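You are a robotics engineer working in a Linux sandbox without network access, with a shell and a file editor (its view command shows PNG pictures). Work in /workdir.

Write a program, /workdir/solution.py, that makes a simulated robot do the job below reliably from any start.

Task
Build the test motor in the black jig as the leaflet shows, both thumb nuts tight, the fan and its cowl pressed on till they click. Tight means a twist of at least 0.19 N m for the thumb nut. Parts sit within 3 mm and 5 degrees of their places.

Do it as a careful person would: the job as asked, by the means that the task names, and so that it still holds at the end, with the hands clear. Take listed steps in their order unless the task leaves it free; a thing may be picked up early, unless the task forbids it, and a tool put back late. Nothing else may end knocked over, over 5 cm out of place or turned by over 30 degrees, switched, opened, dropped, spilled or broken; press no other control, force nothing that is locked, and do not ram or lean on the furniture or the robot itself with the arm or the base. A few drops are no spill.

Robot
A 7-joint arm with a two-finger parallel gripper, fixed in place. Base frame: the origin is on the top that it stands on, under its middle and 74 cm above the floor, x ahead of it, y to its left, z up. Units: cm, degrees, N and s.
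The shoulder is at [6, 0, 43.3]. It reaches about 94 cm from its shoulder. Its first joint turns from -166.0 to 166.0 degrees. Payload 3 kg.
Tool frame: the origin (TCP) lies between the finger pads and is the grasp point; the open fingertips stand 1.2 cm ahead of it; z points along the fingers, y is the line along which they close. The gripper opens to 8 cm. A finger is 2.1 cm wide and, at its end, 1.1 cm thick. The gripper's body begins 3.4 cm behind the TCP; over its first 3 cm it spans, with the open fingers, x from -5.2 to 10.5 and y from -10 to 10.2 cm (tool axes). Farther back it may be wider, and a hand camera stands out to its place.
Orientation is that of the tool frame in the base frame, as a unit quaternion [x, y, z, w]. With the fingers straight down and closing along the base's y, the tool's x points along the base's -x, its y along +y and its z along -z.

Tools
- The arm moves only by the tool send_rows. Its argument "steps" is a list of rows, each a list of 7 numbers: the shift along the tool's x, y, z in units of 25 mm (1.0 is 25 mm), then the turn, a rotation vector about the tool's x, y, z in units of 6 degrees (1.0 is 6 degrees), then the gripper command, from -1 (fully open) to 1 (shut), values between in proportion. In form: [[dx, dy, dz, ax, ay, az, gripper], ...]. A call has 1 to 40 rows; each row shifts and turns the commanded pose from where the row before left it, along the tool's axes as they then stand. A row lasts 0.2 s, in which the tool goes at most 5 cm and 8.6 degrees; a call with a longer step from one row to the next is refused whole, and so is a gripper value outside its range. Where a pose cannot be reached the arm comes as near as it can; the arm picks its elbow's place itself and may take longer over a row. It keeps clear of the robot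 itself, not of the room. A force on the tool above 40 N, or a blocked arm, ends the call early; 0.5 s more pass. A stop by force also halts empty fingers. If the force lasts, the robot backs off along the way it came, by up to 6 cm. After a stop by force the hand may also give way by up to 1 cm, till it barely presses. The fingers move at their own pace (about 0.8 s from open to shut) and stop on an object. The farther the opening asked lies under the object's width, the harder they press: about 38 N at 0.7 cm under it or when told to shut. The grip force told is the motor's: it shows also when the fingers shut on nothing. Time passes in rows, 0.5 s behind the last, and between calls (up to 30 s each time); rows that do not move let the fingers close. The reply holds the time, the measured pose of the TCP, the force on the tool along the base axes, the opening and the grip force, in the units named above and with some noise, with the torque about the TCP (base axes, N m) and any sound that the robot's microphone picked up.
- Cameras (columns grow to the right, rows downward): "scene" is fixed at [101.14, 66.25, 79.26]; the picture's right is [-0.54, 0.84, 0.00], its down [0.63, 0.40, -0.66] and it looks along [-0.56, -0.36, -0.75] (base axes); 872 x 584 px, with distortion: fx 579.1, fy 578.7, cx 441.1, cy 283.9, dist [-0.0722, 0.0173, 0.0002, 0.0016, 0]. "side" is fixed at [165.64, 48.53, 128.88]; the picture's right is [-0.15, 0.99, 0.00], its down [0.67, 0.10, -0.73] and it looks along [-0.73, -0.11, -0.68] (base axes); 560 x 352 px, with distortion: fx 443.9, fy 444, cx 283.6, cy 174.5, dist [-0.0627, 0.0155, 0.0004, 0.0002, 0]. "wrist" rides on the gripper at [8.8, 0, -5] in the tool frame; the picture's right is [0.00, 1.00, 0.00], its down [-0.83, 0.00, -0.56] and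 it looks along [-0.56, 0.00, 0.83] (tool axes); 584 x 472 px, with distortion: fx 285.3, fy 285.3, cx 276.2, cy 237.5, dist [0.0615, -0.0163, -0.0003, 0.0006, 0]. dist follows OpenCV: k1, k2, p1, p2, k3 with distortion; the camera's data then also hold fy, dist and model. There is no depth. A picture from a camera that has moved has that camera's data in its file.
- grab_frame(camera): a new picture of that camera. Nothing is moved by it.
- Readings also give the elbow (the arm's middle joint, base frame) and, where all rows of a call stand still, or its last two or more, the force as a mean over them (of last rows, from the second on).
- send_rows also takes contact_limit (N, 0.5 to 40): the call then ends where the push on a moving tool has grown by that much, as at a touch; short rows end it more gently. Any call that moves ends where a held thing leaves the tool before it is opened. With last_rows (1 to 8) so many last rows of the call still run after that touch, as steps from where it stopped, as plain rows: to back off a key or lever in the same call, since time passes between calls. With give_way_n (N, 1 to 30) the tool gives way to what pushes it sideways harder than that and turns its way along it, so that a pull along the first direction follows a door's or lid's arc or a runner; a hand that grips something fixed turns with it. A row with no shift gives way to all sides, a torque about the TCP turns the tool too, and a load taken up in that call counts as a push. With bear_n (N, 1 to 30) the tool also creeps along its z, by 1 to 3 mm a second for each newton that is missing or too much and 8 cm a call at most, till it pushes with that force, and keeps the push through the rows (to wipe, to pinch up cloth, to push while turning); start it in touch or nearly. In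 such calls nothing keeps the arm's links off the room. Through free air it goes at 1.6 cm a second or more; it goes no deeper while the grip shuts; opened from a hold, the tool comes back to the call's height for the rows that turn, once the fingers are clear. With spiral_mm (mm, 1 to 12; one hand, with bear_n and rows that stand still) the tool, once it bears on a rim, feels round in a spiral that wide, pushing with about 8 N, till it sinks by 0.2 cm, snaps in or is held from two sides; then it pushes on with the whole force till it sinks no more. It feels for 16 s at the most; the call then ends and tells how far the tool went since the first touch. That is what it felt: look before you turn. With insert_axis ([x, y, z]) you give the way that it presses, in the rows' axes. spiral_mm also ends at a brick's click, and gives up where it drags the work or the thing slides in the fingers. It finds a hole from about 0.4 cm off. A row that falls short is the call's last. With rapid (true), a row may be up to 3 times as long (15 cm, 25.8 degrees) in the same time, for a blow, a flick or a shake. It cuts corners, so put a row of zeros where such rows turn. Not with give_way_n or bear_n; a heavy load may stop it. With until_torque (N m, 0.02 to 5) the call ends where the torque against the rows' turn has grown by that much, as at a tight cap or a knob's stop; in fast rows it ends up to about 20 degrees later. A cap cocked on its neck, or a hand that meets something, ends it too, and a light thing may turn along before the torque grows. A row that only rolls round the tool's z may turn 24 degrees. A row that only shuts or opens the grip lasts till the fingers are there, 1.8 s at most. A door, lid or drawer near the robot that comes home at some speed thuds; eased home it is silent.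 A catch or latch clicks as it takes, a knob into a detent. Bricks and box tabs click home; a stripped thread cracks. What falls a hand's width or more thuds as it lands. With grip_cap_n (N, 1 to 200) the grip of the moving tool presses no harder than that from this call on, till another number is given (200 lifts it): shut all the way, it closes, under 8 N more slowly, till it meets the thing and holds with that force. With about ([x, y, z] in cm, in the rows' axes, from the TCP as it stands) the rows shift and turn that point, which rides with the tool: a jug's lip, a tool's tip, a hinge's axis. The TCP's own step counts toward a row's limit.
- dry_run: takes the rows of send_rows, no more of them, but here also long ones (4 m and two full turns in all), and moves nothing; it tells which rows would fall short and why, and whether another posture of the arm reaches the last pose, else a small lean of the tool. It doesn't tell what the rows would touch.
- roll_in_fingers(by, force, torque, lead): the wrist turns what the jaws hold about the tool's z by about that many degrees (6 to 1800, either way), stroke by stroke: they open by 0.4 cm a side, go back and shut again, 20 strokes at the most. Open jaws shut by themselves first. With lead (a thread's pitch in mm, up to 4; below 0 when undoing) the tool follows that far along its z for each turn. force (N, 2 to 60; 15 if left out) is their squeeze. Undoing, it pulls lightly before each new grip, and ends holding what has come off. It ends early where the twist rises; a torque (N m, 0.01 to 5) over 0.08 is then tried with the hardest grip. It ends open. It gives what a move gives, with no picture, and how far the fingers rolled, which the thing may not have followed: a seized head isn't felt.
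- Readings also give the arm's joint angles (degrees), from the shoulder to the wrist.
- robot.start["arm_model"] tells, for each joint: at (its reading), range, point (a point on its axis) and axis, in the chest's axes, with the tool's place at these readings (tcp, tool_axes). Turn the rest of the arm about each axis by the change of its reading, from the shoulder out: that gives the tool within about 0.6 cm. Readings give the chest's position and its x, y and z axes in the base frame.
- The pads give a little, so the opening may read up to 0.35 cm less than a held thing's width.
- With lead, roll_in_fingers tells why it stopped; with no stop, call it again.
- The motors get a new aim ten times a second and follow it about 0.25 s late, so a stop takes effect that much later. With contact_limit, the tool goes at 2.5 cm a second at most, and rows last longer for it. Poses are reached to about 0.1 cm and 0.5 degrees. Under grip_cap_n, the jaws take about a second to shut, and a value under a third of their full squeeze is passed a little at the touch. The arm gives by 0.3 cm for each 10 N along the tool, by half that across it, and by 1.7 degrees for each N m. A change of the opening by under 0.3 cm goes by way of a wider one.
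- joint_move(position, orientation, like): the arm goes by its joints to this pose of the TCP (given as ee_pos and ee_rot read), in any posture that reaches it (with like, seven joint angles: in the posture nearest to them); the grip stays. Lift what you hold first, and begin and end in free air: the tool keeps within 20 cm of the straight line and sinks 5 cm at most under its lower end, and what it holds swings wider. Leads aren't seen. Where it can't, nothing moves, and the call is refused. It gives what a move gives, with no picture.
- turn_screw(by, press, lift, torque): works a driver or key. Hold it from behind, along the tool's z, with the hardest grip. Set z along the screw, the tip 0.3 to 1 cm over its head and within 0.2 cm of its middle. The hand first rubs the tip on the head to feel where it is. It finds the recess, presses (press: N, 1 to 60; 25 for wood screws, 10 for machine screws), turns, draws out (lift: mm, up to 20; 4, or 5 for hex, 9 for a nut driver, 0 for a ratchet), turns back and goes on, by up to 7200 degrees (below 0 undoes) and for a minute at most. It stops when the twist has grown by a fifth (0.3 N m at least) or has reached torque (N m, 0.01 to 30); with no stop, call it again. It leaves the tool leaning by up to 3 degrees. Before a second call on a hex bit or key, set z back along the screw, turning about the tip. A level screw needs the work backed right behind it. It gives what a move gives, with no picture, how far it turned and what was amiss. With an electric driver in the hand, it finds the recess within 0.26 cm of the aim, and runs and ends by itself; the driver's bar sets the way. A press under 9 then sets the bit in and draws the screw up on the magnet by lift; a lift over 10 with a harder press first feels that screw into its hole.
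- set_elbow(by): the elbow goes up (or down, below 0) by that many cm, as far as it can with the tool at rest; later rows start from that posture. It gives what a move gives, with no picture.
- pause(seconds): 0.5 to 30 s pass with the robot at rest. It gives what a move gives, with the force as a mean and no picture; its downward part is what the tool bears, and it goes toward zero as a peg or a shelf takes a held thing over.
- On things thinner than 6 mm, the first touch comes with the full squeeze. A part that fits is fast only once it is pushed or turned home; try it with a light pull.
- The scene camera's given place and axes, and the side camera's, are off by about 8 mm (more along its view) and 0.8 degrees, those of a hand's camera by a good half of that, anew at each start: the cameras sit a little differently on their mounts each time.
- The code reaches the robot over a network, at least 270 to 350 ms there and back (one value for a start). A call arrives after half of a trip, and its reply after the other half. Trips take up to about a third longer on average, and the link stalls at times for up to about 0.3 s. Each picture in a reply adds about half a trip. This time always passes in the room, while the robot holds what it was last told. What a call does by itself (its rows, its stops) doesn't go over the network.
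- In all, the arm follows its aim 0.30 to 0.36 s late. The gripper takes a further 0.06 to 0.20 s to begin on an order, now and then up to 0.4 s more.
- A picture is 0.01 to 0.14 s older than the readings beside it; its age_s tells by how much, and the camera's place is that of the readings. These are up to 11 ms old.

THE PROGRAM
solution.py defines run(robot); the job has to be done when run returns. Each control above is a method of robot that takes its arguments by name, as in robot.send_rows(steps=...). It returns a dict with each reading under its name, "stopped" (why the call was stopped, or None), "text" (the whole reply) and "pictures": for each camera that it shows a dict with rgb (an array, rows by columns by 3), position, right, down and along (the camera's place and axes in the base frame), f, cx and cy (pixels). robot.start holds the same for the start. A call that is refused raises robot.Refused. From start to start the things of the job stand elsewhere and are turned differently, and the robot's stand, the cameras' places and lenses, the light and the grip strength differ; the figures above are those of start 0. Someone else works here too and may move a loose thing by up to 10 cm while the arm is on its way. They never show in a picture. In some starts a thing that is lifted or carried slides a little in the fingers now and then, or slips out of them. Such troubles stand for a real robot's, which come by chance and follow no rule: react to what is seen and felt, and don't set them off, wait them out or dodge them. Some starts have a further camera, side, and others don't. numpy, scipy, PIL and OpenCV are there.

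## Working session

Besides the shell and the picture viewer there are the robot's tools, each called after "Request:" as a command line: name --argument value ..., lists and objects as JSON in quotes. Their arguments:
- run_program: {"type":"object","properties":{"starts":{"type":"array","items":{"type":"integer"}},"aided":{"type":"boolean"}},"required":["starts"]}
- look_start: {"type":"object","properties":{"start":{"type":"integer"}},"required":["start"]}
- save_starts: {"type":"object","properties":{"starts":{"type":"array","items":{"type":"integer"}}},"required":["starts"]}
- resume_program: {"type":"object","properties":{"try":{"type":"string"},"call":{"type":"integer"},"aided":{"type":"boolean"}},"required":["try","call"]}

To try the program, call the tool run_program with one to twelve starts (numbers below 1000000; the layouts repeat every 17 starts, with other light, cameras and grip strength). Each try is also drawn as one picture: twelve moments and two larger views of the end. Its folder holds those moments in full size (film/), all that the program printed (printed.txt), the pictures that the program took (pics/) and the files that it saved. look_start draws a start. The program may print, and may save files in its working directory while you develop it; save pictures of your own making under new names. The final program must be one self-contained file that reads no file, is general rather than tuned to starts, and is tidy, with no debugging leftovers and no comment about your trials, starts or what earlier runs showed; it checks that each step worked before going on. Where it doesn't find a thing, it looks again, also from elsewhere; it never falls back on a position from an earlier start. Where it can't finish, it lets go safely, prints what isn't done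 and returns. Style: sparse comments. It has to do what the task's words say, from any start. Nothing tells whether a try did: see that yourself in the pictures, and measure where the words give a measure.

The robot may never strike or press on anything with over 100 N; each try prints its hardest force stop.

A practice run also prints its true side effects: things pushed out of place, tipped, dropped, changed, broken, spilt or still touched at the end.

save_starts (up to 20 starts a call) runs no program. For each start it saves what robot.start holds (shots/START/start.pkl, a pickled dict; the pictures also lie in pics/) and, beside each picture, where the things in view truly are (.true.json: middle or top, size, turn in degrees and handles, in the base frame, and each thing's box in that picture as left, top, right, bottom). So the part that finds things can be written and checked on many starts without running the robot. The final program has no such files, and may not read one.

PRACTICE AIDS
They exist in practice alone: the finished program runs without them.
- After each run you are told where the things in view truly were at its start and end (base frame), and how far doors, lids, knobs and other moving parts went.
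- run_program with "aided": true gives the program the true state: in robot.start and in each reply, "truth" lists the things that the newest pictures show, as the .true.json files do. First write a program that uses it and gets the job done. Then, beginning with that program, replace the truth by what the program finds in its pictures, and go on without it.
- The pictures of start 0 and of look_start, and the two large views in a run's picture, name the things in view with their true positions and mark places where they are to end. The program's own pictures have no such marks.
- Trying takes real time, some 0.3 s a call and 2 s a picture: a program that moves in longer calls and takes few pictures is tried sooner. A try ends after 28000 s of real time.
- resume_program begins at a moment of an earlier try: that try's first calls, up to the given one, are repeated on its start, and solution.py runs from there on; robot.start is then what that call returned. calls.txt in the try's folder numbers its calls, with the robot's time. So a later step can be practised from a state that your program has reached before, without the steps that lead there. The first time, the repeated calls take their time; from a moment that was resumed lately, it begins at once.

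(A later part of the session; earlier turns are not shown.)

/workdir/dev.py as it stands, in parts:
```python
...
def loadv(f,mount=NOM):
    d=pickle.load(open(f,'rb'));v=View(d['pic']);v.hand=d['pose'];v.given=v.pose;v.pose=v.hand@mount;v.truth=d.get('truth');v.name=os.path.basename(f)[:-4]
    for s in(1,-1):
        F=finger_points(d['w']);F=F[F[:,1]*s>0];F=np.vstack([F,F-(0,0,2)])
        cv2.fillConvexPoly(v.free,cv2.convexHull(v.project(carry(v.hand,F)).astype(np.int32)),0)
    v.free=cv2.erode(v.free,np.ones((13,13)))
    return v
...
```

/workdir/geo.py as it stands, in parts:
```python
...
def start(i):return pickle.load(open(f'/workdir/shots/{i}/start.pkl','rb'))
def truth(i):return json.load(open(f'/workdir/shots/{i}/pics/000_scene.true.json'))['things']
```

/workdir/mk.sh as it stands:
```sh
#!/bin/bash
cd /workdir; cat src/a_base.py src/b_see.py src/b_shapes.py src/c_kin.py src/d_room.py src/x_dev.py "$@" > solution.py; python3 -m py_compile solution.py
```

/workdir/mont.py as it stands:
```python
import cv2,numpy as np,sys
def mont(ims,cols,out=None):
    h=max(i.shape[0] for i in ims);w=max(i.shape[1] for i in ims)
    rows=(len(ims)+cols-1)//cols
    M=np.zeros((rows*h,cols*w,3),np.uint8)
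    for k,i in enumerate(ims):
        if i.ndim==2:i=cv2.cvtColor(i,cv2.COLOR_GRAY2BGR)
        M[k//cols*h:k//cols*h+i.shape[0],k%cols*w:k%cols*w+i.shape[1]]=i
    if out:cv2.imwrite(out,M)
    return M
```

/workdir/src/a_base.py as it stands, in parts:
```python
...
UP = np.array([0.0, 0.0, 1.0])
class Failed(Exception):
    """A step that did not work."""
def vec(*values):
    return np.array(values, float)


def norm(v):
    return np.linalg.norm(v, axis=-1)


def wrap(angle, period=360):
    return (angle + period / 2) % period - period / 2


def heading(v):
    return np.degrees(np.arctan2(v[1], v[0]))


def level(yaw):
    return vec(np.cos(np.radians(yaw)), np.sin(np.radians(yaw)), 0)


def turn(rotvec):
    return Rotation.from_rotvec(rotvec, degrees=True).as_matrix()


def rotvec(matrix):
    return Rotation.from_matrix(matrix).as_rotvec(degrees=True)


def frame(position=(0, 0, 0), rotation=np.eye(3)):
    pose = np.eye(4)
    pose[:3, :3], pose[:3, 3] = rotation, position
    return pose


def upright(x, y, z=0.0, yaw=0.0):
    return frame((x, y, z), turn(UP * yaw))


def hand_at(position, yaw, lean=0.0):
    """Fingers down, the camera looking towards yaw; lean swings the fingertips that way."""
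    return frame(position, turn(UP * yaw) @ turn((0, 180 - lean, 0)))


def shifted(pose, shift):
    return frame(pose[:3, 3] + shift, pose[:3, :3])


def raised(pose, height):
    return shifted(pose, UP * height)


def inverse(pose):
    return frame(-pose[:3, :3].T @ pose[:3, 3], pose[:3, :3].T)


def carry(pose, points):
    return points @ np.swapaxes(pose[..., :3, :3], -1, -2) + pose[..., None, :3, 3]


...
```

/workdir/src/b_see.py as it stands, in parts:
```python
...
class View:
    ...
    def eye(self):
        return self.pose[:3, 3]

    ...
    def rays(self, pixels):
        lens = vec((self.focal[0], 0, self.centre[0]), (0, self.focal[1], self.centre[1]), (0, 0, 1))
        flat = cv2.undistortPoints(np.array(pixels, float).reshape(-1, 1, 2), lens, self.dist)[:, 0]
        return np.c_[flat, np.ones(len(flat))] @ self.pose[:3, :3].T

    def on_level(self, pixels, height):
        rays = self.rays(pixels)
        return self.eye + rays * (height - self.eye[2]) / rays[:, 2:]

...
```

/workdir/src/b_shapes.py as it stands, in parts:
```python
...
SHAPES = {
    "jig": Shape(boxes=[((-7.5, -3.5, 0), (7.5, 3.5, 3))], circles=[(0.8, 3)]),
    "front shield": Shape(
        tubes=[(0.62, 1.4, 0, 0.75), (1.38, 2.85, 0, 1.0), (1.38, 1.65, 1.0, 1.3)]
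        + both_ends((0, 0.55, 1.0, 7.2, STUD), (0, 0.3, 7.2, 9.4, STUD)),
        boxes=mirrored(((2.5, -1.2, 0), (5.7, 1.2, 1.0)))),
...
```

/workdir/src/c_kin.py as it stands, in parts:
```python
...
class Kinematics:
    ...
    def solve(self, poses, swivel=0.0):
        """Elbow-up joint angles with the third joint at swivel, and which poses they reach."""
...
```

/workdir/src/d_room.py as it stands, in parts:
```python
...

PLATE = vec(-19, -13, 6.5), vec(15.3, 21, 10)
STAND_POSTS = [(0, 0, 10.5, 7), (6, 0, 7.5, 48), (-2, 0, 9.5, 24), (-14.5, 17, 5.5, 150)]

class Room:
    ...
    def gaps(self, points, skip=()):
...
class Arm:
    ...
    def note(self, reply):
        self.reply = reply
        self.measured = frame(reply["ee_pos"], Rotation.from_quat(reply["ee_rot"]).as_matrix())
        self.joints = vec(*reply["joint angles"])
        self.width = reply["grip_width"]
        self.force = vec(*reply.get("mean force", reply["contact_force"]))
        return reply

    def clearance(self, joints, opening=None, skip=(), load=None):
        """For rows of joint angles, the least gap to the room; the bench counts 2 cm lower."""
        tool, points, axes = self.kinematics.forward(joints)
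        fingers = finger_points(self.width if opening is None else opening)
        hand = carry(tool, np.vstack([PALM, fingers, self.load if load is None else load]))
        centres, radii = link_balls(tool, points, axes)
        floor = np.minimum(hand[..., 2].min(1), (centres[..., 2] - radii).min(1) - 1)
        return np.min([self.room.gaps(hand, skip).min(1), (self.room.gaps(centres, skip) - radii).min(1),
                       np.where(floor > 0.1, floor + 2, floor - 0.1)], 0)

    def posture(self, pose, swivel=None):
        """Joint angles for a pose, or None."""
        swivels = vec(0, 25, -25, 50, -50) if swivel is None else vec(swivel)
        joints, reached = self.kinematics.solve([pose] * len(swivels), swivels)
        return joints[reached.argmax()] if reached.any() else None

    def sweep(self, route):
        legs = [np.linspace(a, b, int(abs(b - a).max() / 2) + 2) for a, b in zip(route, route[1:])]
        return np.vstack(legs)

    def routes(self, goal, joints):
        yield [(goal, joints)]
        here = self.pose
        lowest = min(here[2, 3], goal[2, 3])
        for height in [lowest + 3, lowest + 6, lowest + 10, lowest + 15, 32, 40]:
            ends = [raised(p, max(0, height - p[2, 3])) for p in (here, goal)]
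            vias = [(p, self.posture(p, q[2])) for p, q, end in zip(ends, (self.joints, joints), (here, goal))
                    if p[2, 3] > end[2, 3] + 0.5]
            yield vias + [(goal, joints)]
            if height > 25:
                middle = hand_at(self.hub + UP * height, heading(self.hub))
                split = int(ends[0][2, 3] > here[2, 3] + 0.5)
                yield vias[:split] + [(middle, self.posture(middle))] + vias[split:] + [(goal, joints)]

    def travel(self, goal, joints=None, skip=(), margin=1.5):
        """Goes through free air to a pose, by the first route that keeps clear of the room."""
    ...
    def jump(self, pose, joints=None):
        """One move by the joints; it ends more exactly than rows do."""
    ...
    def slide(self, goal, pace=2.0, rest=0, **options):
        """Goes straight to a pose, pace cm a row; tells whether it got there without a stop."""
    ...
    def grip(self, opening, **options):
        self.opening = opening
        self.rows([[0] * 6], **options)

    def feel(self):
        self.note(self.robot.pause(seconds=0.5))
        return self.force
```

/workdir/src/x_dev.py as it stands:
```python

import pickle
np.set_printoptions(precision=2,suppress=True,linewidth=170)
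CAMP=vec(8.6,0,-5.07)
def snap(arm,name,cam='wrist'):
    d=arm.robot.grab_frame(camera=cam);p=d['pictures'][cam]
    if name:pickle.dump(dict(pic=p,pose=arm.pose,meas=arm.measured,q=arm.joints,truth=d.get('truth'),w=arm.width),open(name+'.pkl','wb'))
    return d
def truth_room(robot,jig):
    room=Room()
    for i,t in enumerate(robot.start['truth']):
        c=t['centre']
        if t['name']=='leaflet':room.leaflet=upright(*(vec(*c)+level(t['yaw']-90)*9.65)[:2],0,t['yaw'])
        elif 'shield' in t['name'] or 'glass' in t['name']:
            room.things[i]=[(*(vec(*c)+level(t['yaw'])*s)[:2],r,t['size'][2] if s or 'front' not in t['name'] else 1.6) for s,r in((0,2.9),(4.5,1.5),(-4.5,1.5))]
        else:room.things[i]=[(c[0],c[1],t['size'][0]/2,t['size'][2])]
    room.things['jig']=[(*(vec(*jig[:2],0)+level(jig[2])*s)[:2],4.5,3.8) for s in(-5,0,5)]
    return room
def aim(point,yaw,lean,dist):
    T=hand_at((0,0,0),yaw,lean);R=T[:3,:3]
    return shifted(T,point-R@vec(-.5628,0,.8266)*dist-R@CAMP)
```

Request:
resume_program --try "009_start15" --call 20 --aided true

```text
start 15: the program ran to its end; ended at 482 s after 257 calls; force stops 0; side effects: none; picture: runs/011_start15/film.png
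truly, at the start (base frame, cm): front end shield middle [30.2, 46.6, 4.7], turned 86.0 degrees; ball bearing middle [34.7, 11.0, 0.6], turned 113.0 degrees; wound stator middle [21.1, 39.4, 2.5], turned 100.0 degrees; motor rotor middle [23.1, 29.4, 5.7], turned 141.0 degrees; ball bearing middle [24.4, 23.2, 0.6], turned -169.0 degrees; housing ring middle [39.0, 17.1, 3.1], turned 39.0 degrees; rear end shield middle [65.7, 48.6, 0.8], turned -69.0 degrees; thumb nut middle [39.2, 40.5, 1.5], turned 4.0 degrees; thumb nut middle [55.6, 59.5, 1.5], turned -130.0 degrees; cooling fan middle [49.0, 58.1, 1.0], turned -125.0 degrees; fan cowl middle [39.8, 62.6, 1.5], turned 107.0 degrees
truly, at the end (base frame, cm): front end shield middle [39.5, 31.1, 7.7], turned 45.0 degrees; ball bearing middle [34.7, 11.0, 0.6], turned 113.0 degrees; wound stator middle [21.1, 39.4, 2.5], turned 100.0 degrees; motor rotor middle [23.1, 29.4, 5.7], turned 141.0 degrees; ball bearing middle [24.4, 23.2, 0.6], turned -169.0 degrees; housing ring middle [39.0, 17.1, 3.1], turned 39.0 degrees; rear end shield middle [65.7, 48.6, 0.8], turned -69.0 degrees; thumb nut middle [39.2, 40.5, 1.5], turned 4.0 degrees; thumb nut middle [55.6, 59.5, 1.5], turned -130.0 degrees; cooling fan middle [49.0, 58.1, 1.0], turned -125.0 degrees; fan cowl middle [39.8, 62.6, 1.5], turned 107.0 degrees; magnifying glass middle [32.5, 75.0, 0.9], turned 30.0 degrees
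(-4.6, -2.3) hit -7.44 [-0.2 -0.3  0.3]
(-6.5, -4) free -9.89 [ 0.3 -0.3 -0.9]
(-5, -3.5) hit -7.57 [0.5 1.  0.9]
(-4.5, -5.5) hit -5.48 [ 0.2  0.5 -0.2]
(-3.7, -5) hit -4.56 [-0.5  1.   0.2]
(-3.7, -7) hit -4.85 [1.3 0.5 1.2]
(-3.7, -9) hit -6.66 [-0.2  0.3  0.2]
(0, -2.9) hit -0.44 [0.9 0.3 0.9]
(0, -3.2) hit -0.46 [-0.1 -0.7  0.8]
(0, -3.6) hit -0.39 [ 0.  -0.8  1.3]
(0, -4.0) hit -2.62 [1.4 0.3 0.4]
(0, -5.5) hit -3.06 [0.6 0.6 1.1]
(0, -7) hit -3.26 [0.1 0.2 0.6]
(0, -8.5) hit -3.40 [0.  0.6 0.3]
(0, -9.5) hit -3.52 [ 1.  -0.3  2. ]
(0, -10.1) hit -3.56 [1.3 0.2 1.1]
(0, -10.6) hit -6.68 [ 0.9 -0.2  0. ]
(0, -11.1) free -9.86 [0.2 0.  0.7]
(2, -9) hit -3.37 [1.5 1.  1.2]
(2, -7) hit -3.37 [0.7 0.3 0.3]
(2, -5) hit -3.30 [1.4 0.5 1.4]
(3.7, -9) hit -6.44 [-0.2  0.4 -0.3]
(3.7, -7) hit -4.65 [0.3 0.3 1.1]
(3.7, -5) hit -4.49 [-0.2 -0.4  0.3]
(9, -2) free -9.89 [ 0.5  0.3 -0.3]
(5.5, -1) free -9.14 [-0.4 -0.7 -0.6]
(9, -1.3) hit -5.26 [ 0.2 -1.   0.3]
(7, 0) hit -7.14 [ 0.6 -0.3  0.6]
(8, 0) hit -6.05 [0.5 0.1 0.1]
(9, 0) hit -5.36 [-0.2  0.7  0.2]
(10, 0) hit -5.37 [-0.5 -0.3  0. ]
(10.7, 0) hit -6.74 [ 0.   0.3 -0.1]
(11.2, 0) hit -9.08 [1.8 0.4 0.8]
(11.2, 1.3) hit -8.90 [ 0.5  0.3 -0.2]
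(10.7, 1.3) hit -6.50 [ 0.3 -0.3  0. ]
(10, 1.3) hit -5.68 [1.1 0.4 0.7]
(9, 1.3) hit -5.17 [ 0.6 -0.7  0.6]
(8, 1.3) hit -5.95 [ 0.  -0.6 -0.5]
(5.5, 1) free -9.21 [-0.7 -0.3 -0.2]
(7, 1.3) hit -8.58 [0.5 0.4 0. ]
(9, 2) free -9.98 [-0.3 -0.4  0. ]
(3.7, 5) hit -3.57 [ 0.8  0.9 -0.1]
(1.45, 2) hit -1.01 [-0.6  1.   0.9]
(1.8, 2.5) hit -3.40 [-0.1  0.8  0. ]
(3.7, 7) hit -3.98 [-0.2  0.3  0.5]
(3.7, 9) hit -5.45 [ 0.1 -0.4  0.2]
(2, 5) hit -2.78 [ 0.3 -0.2  1.2]
(2, 7) hit -2.86 [-0.3  0.9  1.3]
(2, 9) hit -3.44 [ 0.4  0.5 -0.1]
(0, 2.9) hit -0.50 [ 0.6 -0.4  0.7]
(0, 3.2) hit -0.28 [ 0.3 -0.2  0.6]
(0, 3.6) hit -0.38 [-0.3  1.1 -0.4]
(0, 4.0) hit -2.54 [1.2 0.1 1.5]
(0, 5.5) hit -2.28 [0.6 0.2 0.7]
(0, 7) hit -2.44 [0.8 1.1 0.1]
(0, 8.5) hit -3.01 [0.  1.4 0.7]
(0, 9.5) hit -3.40 [ 1.  -0.1  0.9]
(0, 10.1) hit -3.39 [0.8 1.2 1.6]
(0, 10.6) hit -5.37 [0.  0.1 0.6]
(0, 11.1) hit -6.53 [-0.2 -0.6  0.2]
(-3.7, 9) hit -5.15 [0.2 0.1 0.6]
(-3.7, 7) hit -3.80 [1.5 0.5 1.9]
(-1.45, 2) hit -0.97 [ 0.2 -0.3  0.8]
(-3.7, 5) hit -3.81 [1.4 0.4 0.9]
(-4.6, 2.3) hit -6.32 [ 0.7 -0.9  0.2]
(-4.6, 1.9) hit -4.65 [0.7 0.4 0.2]
(-5.3, 0) hit -4.53 [0.7 1.  0.7]
(-6.2, 0) free -10.02 [ 0.7 -0.7  0. ]
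(-4.6, -1.6) hit -4.64 [0.8 0.1 0.5]
(-4.6, -1.9) hit -6.74 [0.6 0.6 1.1]
```

```bash
cd /workdir && cat runs/011_start15/printed.txt | sort -t'(' -k2 -n
```

```text
(-6.5, -4) free -9.89 [ 0.3 -0.3 -0.9]
(-6.2, 0) free -10.02 [ 0.7 -0.7  0. ]
(-5.3, 0) hit -4.53 [0.7 1.  0.7]
(-5, -3.5) hit -7.57 [0.5 1.  0.9]
(-4.6, -1.6) hit -4.64 [0.8 0.1 0.5]
(-4.6, -1.9) hit -6.74 [0.6 0.6 1.1]
(-4.6, -2.3) hit -7.44 [-0.2 -0.3  0.3]
(-4.6, 1.9) hit -4.65 [0.7 0.4 0.2]
(-4.6, 2.3) hit -6.32 [ 0.7 -0.9  0.2]
(-4.5, -5.5) hit -5.48 [ 0.2  0.5 -0.2]
(-3.7, -5) hit -4.56 [-0.5  1.   0.2]
(-3.7, -7) hit -4.85 [1.3 0.5 1.2]
(-3.7, -9) hit -6.66 [-0.2  0.3  0.2]
(-3.7, 5) hit -3.81 [1.4 0.4 0.9]
(-3.7, 7) hit -3.80 [1.5 0.5 1.9]
(-3.7, 9) hit -5.15 [0.2 0.1 0.6]
(-1.45, 2) hit -0.97 [ 0.2 -0.3  0.8]
(0, -10.1) hit -3.56 [1.3 0.2 1.1]
(0, -10.6) hit -6.68 [ 0.9 -0.2  0. ]
(0, -11.1) free -9.86 [0.2 0.  0.7]
(0, -2.9) hit -0.44 [0.9 0.3 0.9]
(0, -3.2) hit -0.46 [-0.1 -0.7  0.8]
(0, -3.6) hit -0.39 [ 0.  -0.8  1.3]
(0, -4.0) hit -2.62 [1.4 0.3 0.4]
(0, -5.5) hit -3.06 [0.6 0.6 1.1]
(0, -7) hit -3.26 [0.1 0.2 0.6]
(0, -8.5) hit -3.40 [0.  0.6 0.3]
(0, -9.5) hit -3.52 [ 1.  -0.3  2. ]
(0, 10.1) hit -3.39 [0.8 1.2 1.6]
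(0, 10.6) hit -5.37 [0.  0.1 0.6]
(0, 11.1) hit -6.53 [-0.2 -0.6  0.2]
(0, 2.9) hit -0.50 [ 0.6 -0.4  0.7]
(0, 3.2) hit -0.28 [ 0.3 -0.2  0.6]
(0, 3.6) hit -0.38 [-0.3  1.1 -0.4]
(0, 4.0) hit -2.54 [1.2 0.1 1.5]
(0, 5.5) hit -2.28 [0.6 0.2 0.7]
(0, 7) hit -2.44 [0.8 1.1 0.1]
(0, 8.5) hit -3.01 [0.  1.4 0.7]
(0, 9.5) hit -3.40 [ 1.  -0.1  0.9]
(1.45, 2) hit -1.01 [-0.6  1.   0.9]
(1.8, 2.5) hit -3.40 [-0.1  0.8  0. ]
(2, -5) hit -3.30 [1.4 0.5 1.4]
(2, -7) hit -3.37 [0.7 0.3 0.3]
(2, -9) hit -3.37 [1.5 1.  1.2]
(2, 5) hit -2.78 [ 0.3 -0.2  1.2]
(2, 7) hit -2.86 [-0.3  0.9  1.3]
(2, 9) hit -3.44 [ 0.4  0.5 -0.1]
(3.7, -5) hit -4.49 [-0.2 -0.4  0.3]
(3.7, -7) hit -4.65 [0.3 0.3 1.1]
(3.7, -9) hit -6.44 [-0.2  0.4 -0.3]
(3.7, 5) hit -3.57 [ 0.8  0.9 -0.1]
(3.7, 7) hit -3.98 [-0.2  0.3  0.5]
(3.7, 9) hit -5.45 [ 0.1 -0.4  0.2]
(5.5, -1) free -9.14 [-0.4 -0.7 -0.6]
(5.5, 1) free -9.21 [-0.7 -0.3 -0.2]
(7, 0) hit -7.14 [ 0.6 -0.3  0.6]
(7, 1.3) hit -8.58 [0.5 0.4 0. ]
(8, 0) hit -6.05 [0.5 0.1 0.1]
(8, 1.3) hit -5.95 [ 0.  -0.6 -0.5]
(9, -1.3) hit -5.26 [ 0.2 -1.   0.3]
(9, -2) free -9.89 [ 0.5  0.3 -0.3]
(9, 0) hit -5.36 [-0.2  0.7  0.2]
(9, 1.3) hit -5.17 [ 0.6 -0.7  0.6]
(9, 2) free -9.98 [-0.3 -0.4  0. ]
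(10, 0) hit -5.37 [-0.5 -0.3  0. ]
(10, 1.3) hit -5.68 [1.1 0.4 0.7]
(10.7, 0) hit -6.74 [ 0.   0.3 -0.1]
(10.7, 1.3) hit -6.50 [ 0.3 -0.3  0. ]
(11.2, 0) hit -9.08 [1.8 0.4 0.8]
(11.2, 1.3) hit -8.90 [ 0.5  0.3 -0.2]
```

```bash
cd /workdir
ls runs/008_start15/ | tr '\n' ' '; cat > t9.py <<'E'
from dev import *
ims=[]
for f in sorted(glob.glob('runs/008_start15/plate*.pkl')):
    v=loadv(f);im=np.ascontiguousarray(v.rgb[::-1,::-1,::-1]);cv2.putText(im,v.name,(5,20),0,.6,(0,255,255),1);ims.append(im);print(v.name,v.eye)
mont(ims,3,'v/a.png')
E
python3 t9.py
```

```text
calls.txt film film.png jig_0.pkl jig_1.pkl jig_10.pkl jig_11.pkl jig_12.pkl jig_13.pkl jig_14.pkl jig_15.pkl jig_16.pkl jig_17.pkl jig_2.pkl jig_3.pkl jig_4.pkl jig_5.pkl jig_6.pkl jig_7.pkl jig_8.pkl jig_9.pkl part0_0.pkl part0_1.pkl part0_2.pkl part0_3.pkl part0_4.pkl part0_6.pkl part0_7.pkl part0_8.pkl part0_9.pkl part10_1.pkl part10_2.pkl part10_3.pkl part10_4.pkl part10_5.pkl part10_9.pkl part2_1.pkl part2_2.pkl part2_4.pkl part2_6.pkl part2_7.pkl part2_9.pkl part3_0.pkl part3_1.pkl part3_2.pkl part3_3.pkl part3_4.pkl part3_7.pkl part3_8.pkl part3_9.pkl part4_3.pkl part5_0.pkl part5_1.pkl part5_2.pkl part5_3.pkl part5_4.pkl part5_7.pkl part5_8.pkl part5_9.pkl part6_2.pkl part6_3.pkl part6_4.pkl part6_5.pkl part6_6.pkl part6_9.pkl part7_0.pkl part7_1.pkl part7_2.pkl part7_3.pkl part7_4.pkl part7_7.pkl part7_8.pkl part7_9.pkl part9_1.pkl part9_2.pkl part9_3.pkl part9_4.pkl part9_5.pkl part9_6.pkl part9_9.pkl pics plate_1.pkl plate_3.pkl plate_5.pkl plateb_1.pkl plateb_3.pkl plateb_5.pkl printed.txt solution.py plate_1 [33.62  17.717 19.249]
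plate_3 [32.767 27.467 19.249]
plate_5 [27.153 35.484 19.249]
plateb_1 [ 18.283 -30.62   19.249]
plateb_3 [ 27.153 -26.484  19.249]
plateb_5 [ 32.767 -18.467  19.249]
```

View /workdir/v/a.png

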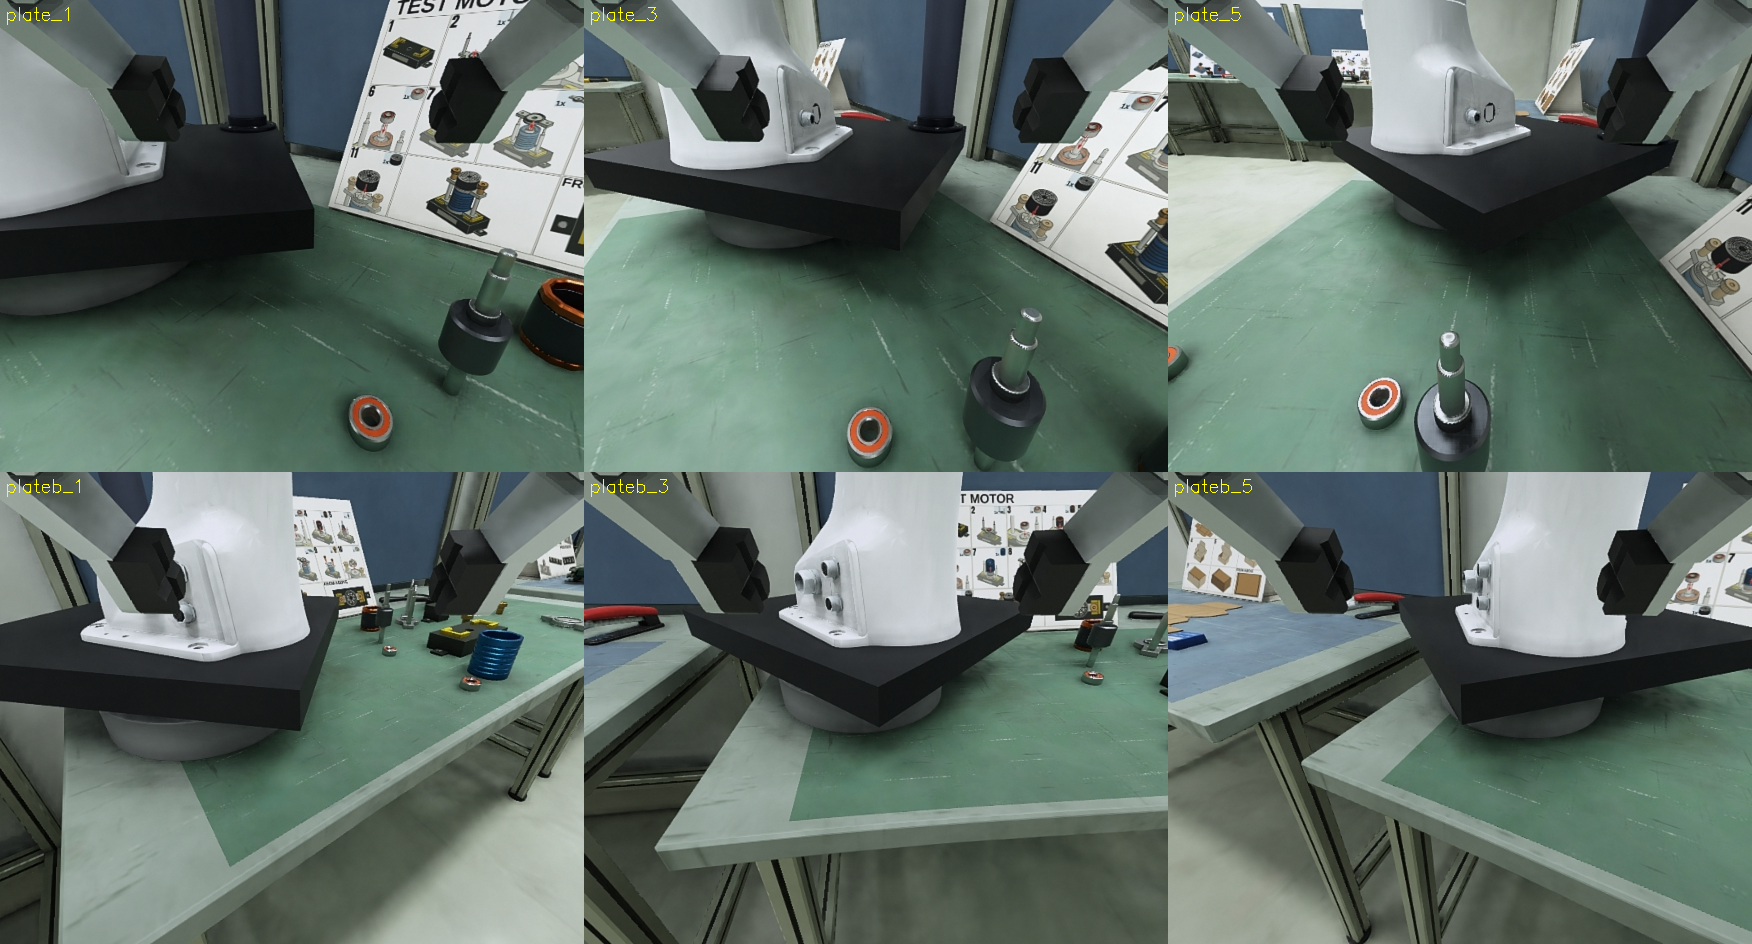

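```bash
cd /workdir && cat > t9.py <<'E'
from dev import *
M=pickle.load(open('mount15.pkl','rb'))
V={os.path.basename(f)[:-4]:loadv(f,M) for f in glob.glob('runs/008_start15/plate*.pkl')}
def tri(obs):
    A=np.zeros((3,3));b=np.zeros(3)
    for n,(x,y) in obs.items():
        v=V[n];d=v.rays([(583-x,471-y)])[0];d/=norm(d);P=np.eye(3)-np.outer(d,d);A+=P;b+=P@v.eye
    return np.linalg.solve(A,b)
print(tri(dict(plate_1=(314,208),plate_3=(317,211),plate_5=(316,212))),tri(dict(plate_1=(314,248),plate_3=(316,251),plate_5=(316,250))))
print(tri(dict(plateb_1=(299,217),plateb_3=(295,214),plateb_5=(294,213))),tri(dict(plateb_1=(299,259),plateb_3=(295,255),plateb_5=(294,252))))
def on(n,x,y,z):return V[n].on_level([(583-x,471-y)],z)[0]
print('back corners',on('plate_3',965-584,128,10),on('plate_5',1677-1168,141,10),on('plateb_3',687-584,614-472,10),on('plateb_5',1400-1168,597-472,10))
print('foot',[on('plate_3',x-584,y,0) for x,y in((706,222),(740,243),(790,249),(830,245))],[on('plateb_3',x-584,y-472,0) for x,y in((782,705),(820,728),(860,733),(910,726),(940,705))])
print('bench',on('plateb_3',655-584,849-472,0),on('plateb_3',1160-584,797-472,0),on('plateb_3',772-584,680-472,0))
E
python3 t9.py; python3 - <<'E'
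import json
for s in range(17):
    T=json.load(open(f'/workdir/shots/{s}/pics/000_scene.true.json'))['things']
    print(s,' '.join(f"{t['name'].split()[0][:3]+t['name'].split()[-1][:2]}({t['centre'][0]:.0f},{t['centre'][1]:.0f})" for t in T))
E
```

```text
[14.648 21.622 10.271] [14.645 21.642  6.909]
[ 14.615 -12.805  10.143] [ 14.587 -12.872   6.701]
back corners [-19.248  21.675  10.   ] [-19.954  21.605  10.   ] [-18.04  -13.291  10.   ] [-21.196 -12.453  10.   ]
foot [array([ 7.518, -8.744,  0.   ]), array([10.188, -0.388,  0.   ]), array([9.224, 6.101, 0.   ]), array([ 6.802, 10.107,  0.   ])] [array([ -5.066, -10.174,   0.   ]), array([  2.923, -10.289,   0.   ]), array([ 7.159, -7.998,  0.   ]), array([10.651, -3.199,  0.   ]), array([10.751,  3.321,  0.   ])]
bench [  6.03  -26.704   0.   ] [32.783  2.075  0.   ] [-12.942  -6.936   0.   ]
0 frosh(32,42) balbe(15,3) woust(21,34) motro(45,19) balbe(28,24) houri(20,22) reash(67,56) thunu(28,52) thunu(52,36) coofa(54,44) fanco(48,61)
1 frosh(45,25) balbe(77,10) woust(84,28) motro(33,7) balbe(66,28) houri(86,13) reash(62,6) thunu(23,7) thunu(34,14) coofa(17,1) fanco(30,26) leale(67,-16)
2 frosh(76,-20) balbe(57,-17) woust(62,6) motro(43,-14) balbe(34,2) houri(84,-5) reash(14,-23) thunu(56,-11) thunu(29,1) coofa(24,7) fanco(32,-7)
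3 frosh(28,-3) balbe(38,-10) woust(42,-4) motro(60,-11) balbe(60,25) houri(45,18) reash(75,24) thunu(90,2) thunu(51,-4) coofa(72,14) fanco(70,5) leale(30,34)
4 frosh(50,16) balbe(27,33) woust(36,44) motro(21,-16) balbe(45,32) houri(47,47) reash(30,-7) thunu(33,13) thunu(40,20) coofa(17,9) fanco(39,10) maggl(38,-18) leale(66,5)
5 frosh(54,25) balbe(51,60) woust(63,39) motro(51,13) balbe(35,19) houri(57,54) reash(35,42) thunu(16,16) thunu(21,30) coofa(6,15) fanco(24,8)
6 frosh(43,15) balbe(38,-14) woust(28,-4) motro(74,9) balbe(49,-8) houri(31,7) reash(71,19) thunu(64,-6) thunu(60,3) coofa(72,-11) fanco(86,8) leale(29,37) maggl(71,35)
7 frosh(78,10) balbe(85,-4) woust(77,-4) motro(62,-10) balbe(63,-20) houri(67,-26) reash(32,-6) thunu(15,4) thunu(28,8) coofa(34,6) fanco(28,-24)
8 frosh(58,-9) balbe(68,0) woust(76,15) motro(44,-2) balbe(34,8) houri(81,-6) reash(51,15) thunu(12,11) thunu(29,6) coofa(39,13) fanco(27,-13) leale(67,-31) maggl(24,-30)
9 frosh(79,-10) balbe(88,2) woust(65,-9) motro(66,-18) balbe(38,-7) houri(90,-13) reash(54,-17) thunu(21,-18) thunu(57,4) coofa(42,-14) fanco(44,6)
10 frosh(38,-28) balbe(22,-42) woust(6,-29) motro(46,-51) balbe(24,-25) houri(19,-30) reash(37,-56) thunu(50,-59) thunu(45,-66) coofa(64,-53) fanco(62,-39) leale(41,-1)
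11 frosh(43,-49) balbe(46,-41) woust(70,-49) motro(29,-16) balbe(66,-36) houri(62,-22) reash(26,-6) thunu(39,-4) thunu(25,-27) coofa(11,12) fanco(24,11) leale(19,-50) maggl(-4,-24)
12 frosh(51,15) balbe(86,13) woust(52,38) motro(56,6) balbe(64,35) houri(75,19) reash(34,27) thunu(70,31) thunu(40,37) coofa(9,18) fanco(36,2)
13 frosh(50,25) balbe(47,44) woust(59,63) motro(46,10) balbe(55,41) houri(64,44) reash(25,8) thunu(32,-4) thunu(35,17) coofa(20,26) fanco(40,0) maggl(45,-11) leale(74,22)
14 frosh(74,15) balbe(60,38) woust(84,20) motro(32,35) balbe(56,18) houri(61,5) reash(19,30) thunu(35,20) thunu(48,14) coofa(12,17) fanco(50,6)
15 frosh(30,47) balbe(35,11) woust(21,39) motro(23,29) balbe(24,23) houri(39,17) reash(66,49) thunu(39,40) thunu(56,60) coofa(49,58) fanco(40,63)
16 frosh(56,-56) balbe(47,-58) woust(36,-69) motro(14,-31) balbe(47,-50) houri(46,-40) reash(3,-22) thunu(20,-29) thunu(35,-28) coofa(28,-22) fanco(23,-49)
```

```bash
cd /workdir && python3 - <<'E'
import pickle
d=pickle.load(open('armstart.pkl','rb'));print(d['arm_model'],d['chest position'])
E
cat > src/c_kin.py <<'E'


# ---------------------------------------------------------------- arm geometry

def dot(a, b):
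    return (a * b).sum(-1)


def swing(axis, angle, v):
    """Turns vectors about an axis by angles in radians."""
    cos, sin = np.cos(angle)[..., None], np.sin(angle)[..., None]
    return v * cos + np.cross(axis, v) * sin + axis * dot(axis, v)[..., None] * (1 - cos)


def angle_about(axis, v, goal):
    return np.arctan2(dot(axis, np.cross(v, goal)), dot(v, goal) - dot(axis, v) * dot(axis, goal))


def two_turns(first, second, v, goal, branch):
    """Angles about two square axes, the second applied first, that bring v to goal; nan where none do."""
    a, b = dot(first, goal), dot(second, v)
    rest = dot(v, v) - a * a - b * b
    side = branch * np.sqrt(np.where(rest > 0, rest, np.nan))
    middle = a[..., None] * first + b[..., None] * second + side[..., None] * np.cross(first, second)
    return angle_about(first, middle, goal), angle_about(second, v, middle)


class Kinematics:
    def __init__(self, start):
        model, chest = start["arm_model"], vec(*start["chest position"])
        self.at = vec(*model["at"])
        self.low, self.high = np.array(model["range"], float).T
        self.points = np.array(model["point"]) + chest
        self.axes = np.array(model["axis"]) / norm(model["axis"])[:, None]
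        self.tool = frame(model["tcp"] + chest, turn(rotvec(np.array(model["tool_axes"]).T)))
        self.shoulder = self.points[0]

    def forward(self, joints):
        """Tool poses, joint points and joint axes for rows of joint angles."""
        pose = np.tile(np.eye(4), (len(joints), 1, 1))
        points, axes = [], []
        for point, axis, angle in zip(self.points, self.axes, (joints - self.at).T):
            points.append(pose[:, :3, :3] @ point + pose[:, :3, 3])
            axes.append(pose[:, :3, :3] @ axis)
            step = np.tile(np.eye(4), (len(joints), 1, 1))
            step[:, :3, :3] = turn(angle[:, None] * axis)
            step[:, :3, 3] = point - step[:, :3, :3] @ point
            pose = pose @ step
        return pose @ self.tool, np.stack(points, 1), np.stack(axes, 1)

    def postures(self, pose):
        """Rows of all joint angles that reach a pose, in steps of the last joint."""
        axes, points = self.axes, self.points
        shoulder, elbow, wrist = points[0], points[3], points[4]
        move = pose @ inverse(self.tool)
        last = np.radians(np.arange(self.low[6] + 4, self.high[6] - 4, 1.5) - self.at[6])
        seen = points[6] + swing(axes[6], last, carry(inverse(move), shoulder[None]) - points[6]) - wrist
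        upper, fore = (v - axes[3] * dot(axes[3], v) for v in (shoulder - elbow, wrist - elbow))
        cos = (dot(upper, upper) + dot(fore, fore) - dot(seen, seen)) / (2 * norm(upper) * norm(fore))
        inner = angle_about(axes[3], fore, upper)
        bend = inner - np.sign(inner) * np.arccos(np.where(abs(cos) < 0.999, cos, np.nan))
        branches = vec((1, 1), (1, -1), (-1, 1), (-1, -1)).T[..., None]
        roll, pitch = two_turns(axes[4], axes[5], seen,
                                elbow + swing(axes[3], -bend, shoulder - elbow) - wrist, branches[0])

        def by_shoulder(v):
            for axis, angle in zip(axes[3:], (bend, roll, pitch, last)):
                v = swing(axis, -angle, v)
            return v @ move[:3, :3].T

        base, lift = two_turns(axes[0], axes[1], axes[2] + 0 * seen, by_shoulder(axes[2]), branches[1])
        swivel = angle_about(axes[2], axes[1], swing(axes[1], -lift, swing(axes[0], -base, by_shoulder(axes[1]))))
        joints = np.stack(np.broadcast_arrays(base, lift, swivel, bend, roll, pitch, last), -1).reshape(-1, 7)
        middle = (self.low + self.high) / 2
        joints = middle + wrap(np.degrees(joints[np.isfinite(joints).all(1)]) + self.at - middle)
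        return joints[((joints > self.low + 3) & (joints < self.high - 3)).all(1) & (abs(joints[:, 2]) < 100)]

    def solve(self, pose, near=None):
        """The easiest posture for a pose, or the one nearest to given angles; None if there is none."""
        joints = self.postures(pose)
        if not len(joints):
            return None
        room = np.minimum(joints - self.low, self.high - joints)
        cost = (np.maximum(15 - room, 0) ** 2).sum(1) * 10
        if near is None:
            cost += joints[:, 2] ** 2 + 0.15 * joints[:, 4] ** 2
        else:
            cost += ((joints - near) ** 2).sum(1)
        return joints[cost.argmin()]


def shell(low, high, step=1.0):
    """Points on the faces of a box."""
    ticks = [np.linspace(a, b, int(np.ceil(abs(b - a) / step)) + 1) for a, b in zip(low, high)]
    grid = np.stack(np.meshgrid(*ticks), -1).reshape(-1, 3)
    return grid[(np.isclose(grid, low) | np.isclose(grid, high)).any(1)]


def balls(points, radius=0.0):
    return np.c_[points, np.full(len(points), radius)]


def hand_balls():
    """The gripper's body with its camera and flange, as centres and radii in the tool frame."""
    round_part = np.linspace((0, -5.8, -7.7), (0, 6.2, -7.0), 9)
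    box = shell((-3.15, -10.1, -10), (3.15, 10.25, -3.4), 1.3)
    box = box[norm(box[:, None] - round_part).min(1) > 4.6]
    fittings = [shell((-5.25, -1.7, -8), (-3.5, 1.7, -4.45), 1.8), shell((7.5, -1.4, -8.5), (10.6, 1.4, -5.1), 1.7)]
    return np.vstack([balls(round_part, 4.75), balls(np.vstack([box, *fittings])),
                      vec((5.8, 0, -8.2, 0.7), (0, 0, -13, 5), (0, 0, -18, 5.5), (0, 0, -24, 6), (-4.2, -4.2, -12.7, 3.8))])


HAND = hand_balls()


def finger_points(opening):
    finger = np.vstack([shell((-1.05, 0, -0.4), (1.05, 1.1, 1.2), 1.1), shell((-1.05, 0, -3.4), (1.05, 2.3, -0.4), 1.2)])
    finger[:, 1] += opening / 2
    return np.vstack([finger, finger * (1, -1, 1)])


def link_balls(points, axes):
    """Centres and radii of balls that cover the wrist, the forearm and the elbow."""
    elbow, wrist, flange = points[:, 3], points[:, 4], points[:, 6]
    centres = [wrist, wrist + 7 * axes[:, 5], (wrist + flange) / 2, wrist - 10 * axes[:, 4] + 6 * axes[:, 5],
               wrist - 19 * axes[:, 4], wrist - 28 * axes[:, 4], elbow]
    return np.stack(centres, 1), vec(6.5, 6.5, 6.5, 6, 7, 7.5, 10)
E
cat > t10.py <<'E'
from dev import *
K=Kinematics(pickle.load(open('armstart.pkl','rb')))
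rng=np.random.default_rng(0);t=time.time();E=[]
for i in range(300):
    T=hand_at((rng.uniform(25,80),rng.uniform(-30,30),rng.uniform(1,20)),rng.uniform(-180,180),rng.choice([0,0,-30,-52,20]))
    q=K.solve(T)
    if q is None: E.append((np.nan,np.nan));continue
    F=K.forward(q[None])[0][0];E.append((norm(F[:3,3]-T[:3,3]),norm(rotvec(F[:3,:3].T@T[:3,:3]))))
    if i<12:print(T[:3,3],q.round(0),len(K.postures(T)))
E=np.array(E);print(time.time()-t,np.isnan(E[:,0]).mean(),np.nanpercentile(E,[50,90,99,100],axis=0),len(HAND))
for lean in(0,-15,-30,-45,-52):
    print(lean,[max([r for r in np.arange(70,92,.25) if K.solve(hand_at((6+r,0,z),180,lean)) is not None]) for z in(1.8,5.8)],[min([r for r in np.arange(4,40,.5) if K.solve(hand_at((6+r,0,z),0,lean)) is not None]) for z in(1.8,)])
E
python3 t10.py
```

```text
{'at': [25.01, -13.39, -44.5, 148.95, -14.18, 41.56, -7.98], 'range': [[-164.0, 164.0], [-99.0, 99.0], [-164.0, 164.0], [6.0, 174.0], [-164.0, 164.0], [-33.0, 179.0], [-209.0, 119.0]], 'point': [[6.0, 0.0, 0.0], [6.0, 0.0, 0.0], [-0.63, -3.09, 30.74], [7.0, -5.91, 32.11], [37.87, -12.3, 8.68], [37.87, -12.3, 8.68], [46.59, -13.52, -2.02]], 'axis': [[0.0, 0.0, 1.0], [-0.4227, 0.9063, 0.0], [-0.2099, -0.0979, 0.9728], [0.3164, 0.9346, 0.1623], [0.657, -0.0925, -0.7482], [0.1392, 0.9903, -0.0002], [0.0001, -0.0002, -1.0]], 'slides': [False, False, False, False, False, False, False], 'tcp': [46.59, -13.53, -12.02], 'tool_axes': [[-1.0, 0.0003, -0.0001], [0.0003, 1.0, -0.0002], [0.0001, -0.0002, -1.0]]} [-0.06, 0.07, 43.31]
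[ 60.033 -13.813   1.778] [ -18.   50.    3.  116.   -8.   15. -195.] 39
[75.202  6.398 14.86 ] [  2.  44.   3. 106.   8.  11. -19.] 70
[76.429 18.951  1.052] [ 24.  71.  -7.  73. -41.  34. -73.] 42
[ 65.131 -19.461  17.4  ] [-19.  34.   1. 110.  -1.  35. -32.] 54
[41.484 -4.639  1.538] [-11.  42.   8. 149.  27. -12. 104.] 231
[32.43  13.289 10.982] [ 34.  20.   9. 161.  75.  -3.  35.] 175
[51.721 23.369 18.747] [ 12.  32.   1. 116.  49.  70.  30.] 60
[42.703  5.658  7.42 ] [  1.  31.   3. 139.  31.  37.  12.] 67
[ 73.965 -16.371  12.841] [ -43.   59.   36.   86.  -42.   49. -202.] 18
[ 68.29  -15.638  17.653] [ -24.   46.   16.   87.  -24.   67. -199.] 20
1.2906692028045654 0.043333333333333335 [[0.003 0.   ]
 [0.004 0.   ]
 [0.006 0.   ]
 [0.006 0.   ]] 194
0 [np.float64(77.5), np.float64(78.5)] [np.float64(7.5)]
-15 [np.float64(81.5), np.float64(82.75)] [np.float64(4.0)]
-30 [np.float64(84.0), np.float64(85.5)] [np.float64(4.0)]
-45 [np.float64(84.0), np.float64(86.25)] [np.float64(4.0)]
-52 [np.float64(83.0), np.float64(85.75)] [np.float64(4.0)]
```

```bash
cd /workdir && python3 - <<'E'
s=open('src/c_kin.py').read()
s=s.replace("elbow, wrist, flange = points[:, 3], points[:, 4], points[:, 6]","elbow, wrist, knuckle = points[:, 3], points[:, 4], points[:, 6] - 10.7 * axes[:, 6]").replace("(wrist + flange) / 2","(wrist + knuckle) / 2")
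open('src/c_kin.py','w').write(s)
s=open('src/d_room.py').read()
s=s.replace("PLATE = vec(-19, -13, 6.5), vec(15.3, 21, 10)","PLATE = vec(-20, -12.9, 6.7), vec(14.65, 21.7, 10.25)").replace("(0, 0, 10.5, 7)","(0, 0, 10.8, 7)")
a=s.index("    def clearance(");b=s.index("    def sweep(")
s=s[:a]+'''    def clearance(self, joints, opening=None, skip=(), load=None):
        """For rows of joint angles, the least gap to the room; the bench counts 2 cm lower."""
        tool, points, axes = self.kinematics.forward(joints)
        fingers = finger_points(self.width if opening is None else opening)
        hand = np.vstack([HAND, balls(fingers), balls(self.load if load is None else load)])
        centres, radii = link_balls(points, axes)
        centres = np.concatenate([carry(tool, hand[:, :3]), centres], 1)
        radii = np.r_[hand[:, 3], radii]
        floor = (centres[..., 2] - radii).min(1)
        return np.minimum((self.room.gaps(centres, skip) - radii).min(1), np.where(floor > 0.1, floor + 2, floor - 0.1))

    def posture(self, pose, near=None):
        return self.kinematics.solve(pose, near)

'''+s[b:]
s=s.replace("self.posture(p, q[2])","self.posture(p, q)")
open('src/d_room.py','w').write(s)
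E
cat > main0.py <<'E'
def run(robot):
    J=upright(39.58,31.11,0,45.04)
    d=robot.grab_frame(camera='scene')
    T0=pickle.load(open('/workdir/shots/15/truth.pkl','rb'));robot.start['truth']=T0
    room=truth_room(robot,(39.6,31.1,45));room.leaflet=upright(8.6,42.3,0,46);room.things['block']=[(38,54,4,4)]
    arm=Arm(robot,room);arm.hub=vec(40,30,0)
    def now(i):
        t=[t for t in snap(arm,None,'scene')['truth'] if t['name']==T0[i]['name']]+[T0[i]]
        return min(t,key=lambda t:norm(vec(*t['centre'])-T0[i]['centre'])+9*(t is T0[i]))
    def build(i,name,gx,gz,width,seat,enter,rel,sx=0,push=6,lean=0,ahead=0):
        for k in range(3):
            t=now(i);P=upright(*t['centre'][:2],0,t['yaw']);c=carry(P,vec(gx,0,gz)[None])[0];az=heading(c-(6,0,0))
            yaws=[t['yaw']+rel+k*180 for k in(0,1)] if 'shield' in name else az+np.arange(-180,180,10)
            best=[]
            for y in yaws:
                G=hand_at(c+level(y)*ahead,y,lean);q=arm.posture(G)
                if q is not None:best.append((min(1.5,arm.clearance(q[None],min(8,width+1.6),skip=(i,))[0])-abs(wrap(y-az))/1000,y,G,q))
            gap,y,G,q=max(best,key=lambda b:b[0]);print(name,'gap',gap,y,q)
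            if gap<.2:raise Failed('no grasp')
            arm.travel(raised(G,t['size'][2]-gz+3))
            if norm(vec(*now(i)['centre'])-t['centre'])<.15:break
        arm.grip(min(8,width+1.6));snap(arm,f'{i}_pre');arm.jump(G,q);arm.grip(0);say(arm,name+' gripped');snap(arm,f'{i}_grip')
        H=inverse(G)@P;del room.things[i]
        arm.slide(raised(G,4));say(arm,' lifted');snap(arm,f'{i}_lift')
        arm.load=carry(H,SHAPES[name].lines[::4,:3])
        S=J@upright(sx,0,seat)
        if 'shield' in name:W=min([S@upright(0,0,0,a)@inverse(H) for a in(0,180)],key=lambda W:W[:3,0]@level(45))
        else:W=hand_at(S[:3,3]+UP*gz+level(45+rel)*ahead,45+rel,lean)
        arm.travel(raised(W,16-seat if i else 5));arm.jump(raised(W,enter+.5));say(arm,' hover');snap(arm,f'{i}_hover');print('   ',now2(name,i))
        arm.slide(raised(W,-.4),pace=.3,contact_limit=push);say(arm,f' down (want {W[2,3]:.2f})');arm.feel();say(arm,' feel');snap(arm,f'{i}_down');print('   ',now2(name,i))
        arm.load=np.zeros((0,3));return W
    def now2(name,i):return [(t['centre'],t['yaw'],t['tilt'],t['foot_top_z']) for t in snap(arm,None,'scene')['truth'] if t['name']==T0[i]['name']]
    def leave(i,width,up,more=1.2):
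        arm.grip(min(8,width+more));arm.slide(shifted(arm.pose,UP*(up-arm.pose[2,3])));say(arm,' left');snap(arm,f'{i}_left');print('   ',now2('',i))
    room.things['motor']=[(*(J[:3,3]+level(45)*s)[:2],r,14.3) for s,r in((0,3),(4.6,1.3),(-4.6,1.3))]
    del room.things[0]
    build(1,'bearing',0,1.72,2.6,3.75,.6,-90,lean=-52,ahead=.33);leave(1,2.6,18,.6)
    build(2,'stator',0,5.0,4.6,4,1,0);leave(2,4.6,18)
    build(3,'rotor',0,9.6,1,1.75,3.2,0);leave(3,1,18)
    build(4,'bearing',0,1.5,2.6,9.4,3.7,0);leave(4,2.6,18)
    build(5,'housing',0,5.8,5.6,4,6.7,0);leave(5,5.6,18)
    build(6,'rear shield',0,1.6,5.7,9.9,3,0);leave(6,5.7,18)
    for i,sx in((7,4.6),(8,-4.6)):
        build(i,'nut',0,2.7,2.5,11.2,1.2,0,sx,push=4)
        for k in range(3):
            arm.note(robot.roll_in_fingers(by=1800,lead=1,torque=.25));arm.pose=arm.measured;say(arm,' roll');print('   ',now2('',i))
        leave(i,2.5,18)
    build(9,'fan',0,2.25,1.6,11.75,1.3,0,push=25);leave(9,1.6,18)
    build(10,'cowl',0,2.3,5.7,11.2,2.6,0,push=25);leave(10,5.7,20)
E
python3 -c "
import json,pickle
pickle.dump(json.load(open('shots/15/pics/000_scene.true.json'))['things'],open('shots/15/truth.pkl','wb'))"
./mk.sh main0.py
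```

```text
(no output)
```

Request:
resume_program --try "009_start15" --call 20 --aided true

```text
start 15: the program crashed; ended at 37 s after 10 calls; force stops 0; side effects: tm bearing0 is still touched; picture: runs/012_start15/film.png
truly, at the start (base frame, cm): front end shield middle [30.2, 46.6, 4.7], turned 86.0 degrees; ball bearing middle [34.7, 11.0, 0.6], turned 113.0 degrees; wound stator middle [21.1, 39.4, 2.5], turned 100.0 degrees; motor rotor middle [23.1, 29.4, 5.7], turned 141.0 degrees; ball bearing middle [24.4, 23.2, 0.6], turned -169.0 degrees; housing ring middle [39.0, 17.1, 3.1], turned 39.0 degrees; rear end shield middle [65.7, 48.6, 0.8], turned -69.0 degrees; thumb nut middle [39.2, 40.5, 1.5], turned 4.0 degrees; thumb nut middle [55.6, 59.5, 1.5], turned -130.0 degrees; cooling fan middle [49.0, 58.1, 1.0], turned -125.0 degrees; fan cowl middle [39.8, 62.6, 1.5], turned 107.0 degrees
truly, at the end (base frame, cm): front end shield middle [39.6, 31.1, 7.7], turned 45.0 degrees; ball bearing middle [34.7, 11.0, 0.6], turned 113.0 degrees; wound stator middle [21.1, 39.4, 2.5], turned 100.0 degrees; motor rotor middle [23.1, 29.4, 5.7], turned 141.0 degrees; ball bearing middle [24.4, 23.2, 0.6], turned -169.0 degrees; housing ring middle [39.0, 17.1, 3.1], turned 39.0 degrees; rear end shield middle [65.7, 48.6, 0.8], turned -69.0 degrees; thumb nut middle [39.2, 40.5, 1.5], turned 4.0 degrees; thumb nut middle [55.6, 59.5, 1.5], turned -130.0 degrees; cooling fan middle [49.0, 58.1, 1.0], turned -125.0 degrees; fan cowl middle [39.8, 62.6, 1.5], turned 107.0 degrees
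bearing gap 1.4 -79.02940763080396 [ -8.89  44.11   7.61 142.64  80.55  45.48  -7.  ]
Traceback (most recent call last):
  File "solution.py", line 567, in run
    build(1,'bearing',0,1.72,2.6,3.75,.6,-90,lean=-52,ahead=.33);leave(1,2.6,18,.6)
    ~~~~~^^^^^^^^^^^^^^^^^^^^^^^^^^^^^^^^^^^^^^^^^^^^^^^^^^^^^^^
  File "solution.py", line 552, in build
    arm.grip(min(8,width+1.6));snap(arm,f'{i}_pre');arm.jump(G,q);arm.grip(0);say(arm,name+' gripped');snap(arm,f'{i}_grip')
                                                                              ^^^
NameError: name 'say' is not defined
```

```bash
cd /workdir && cat >> src/x_dev.py <<'E'
def say(arm,tag):print(tag,'z',round(arm.measured[2,3],2),'cmd',round(arm.pose[2,3],2),'F',arm.force,'w',arm.width,arm.reply['gripper_force'],(arm.reply['stopped'] or '')[:60],[l for l in arm.reply['text'].split('\n') if not re.match('clock|ee_|contact_f|mean f|torque|grip|joint|elbow|chest|stopped',l)])
E
./mk.sh main0.py
```

```text
(no output)
```

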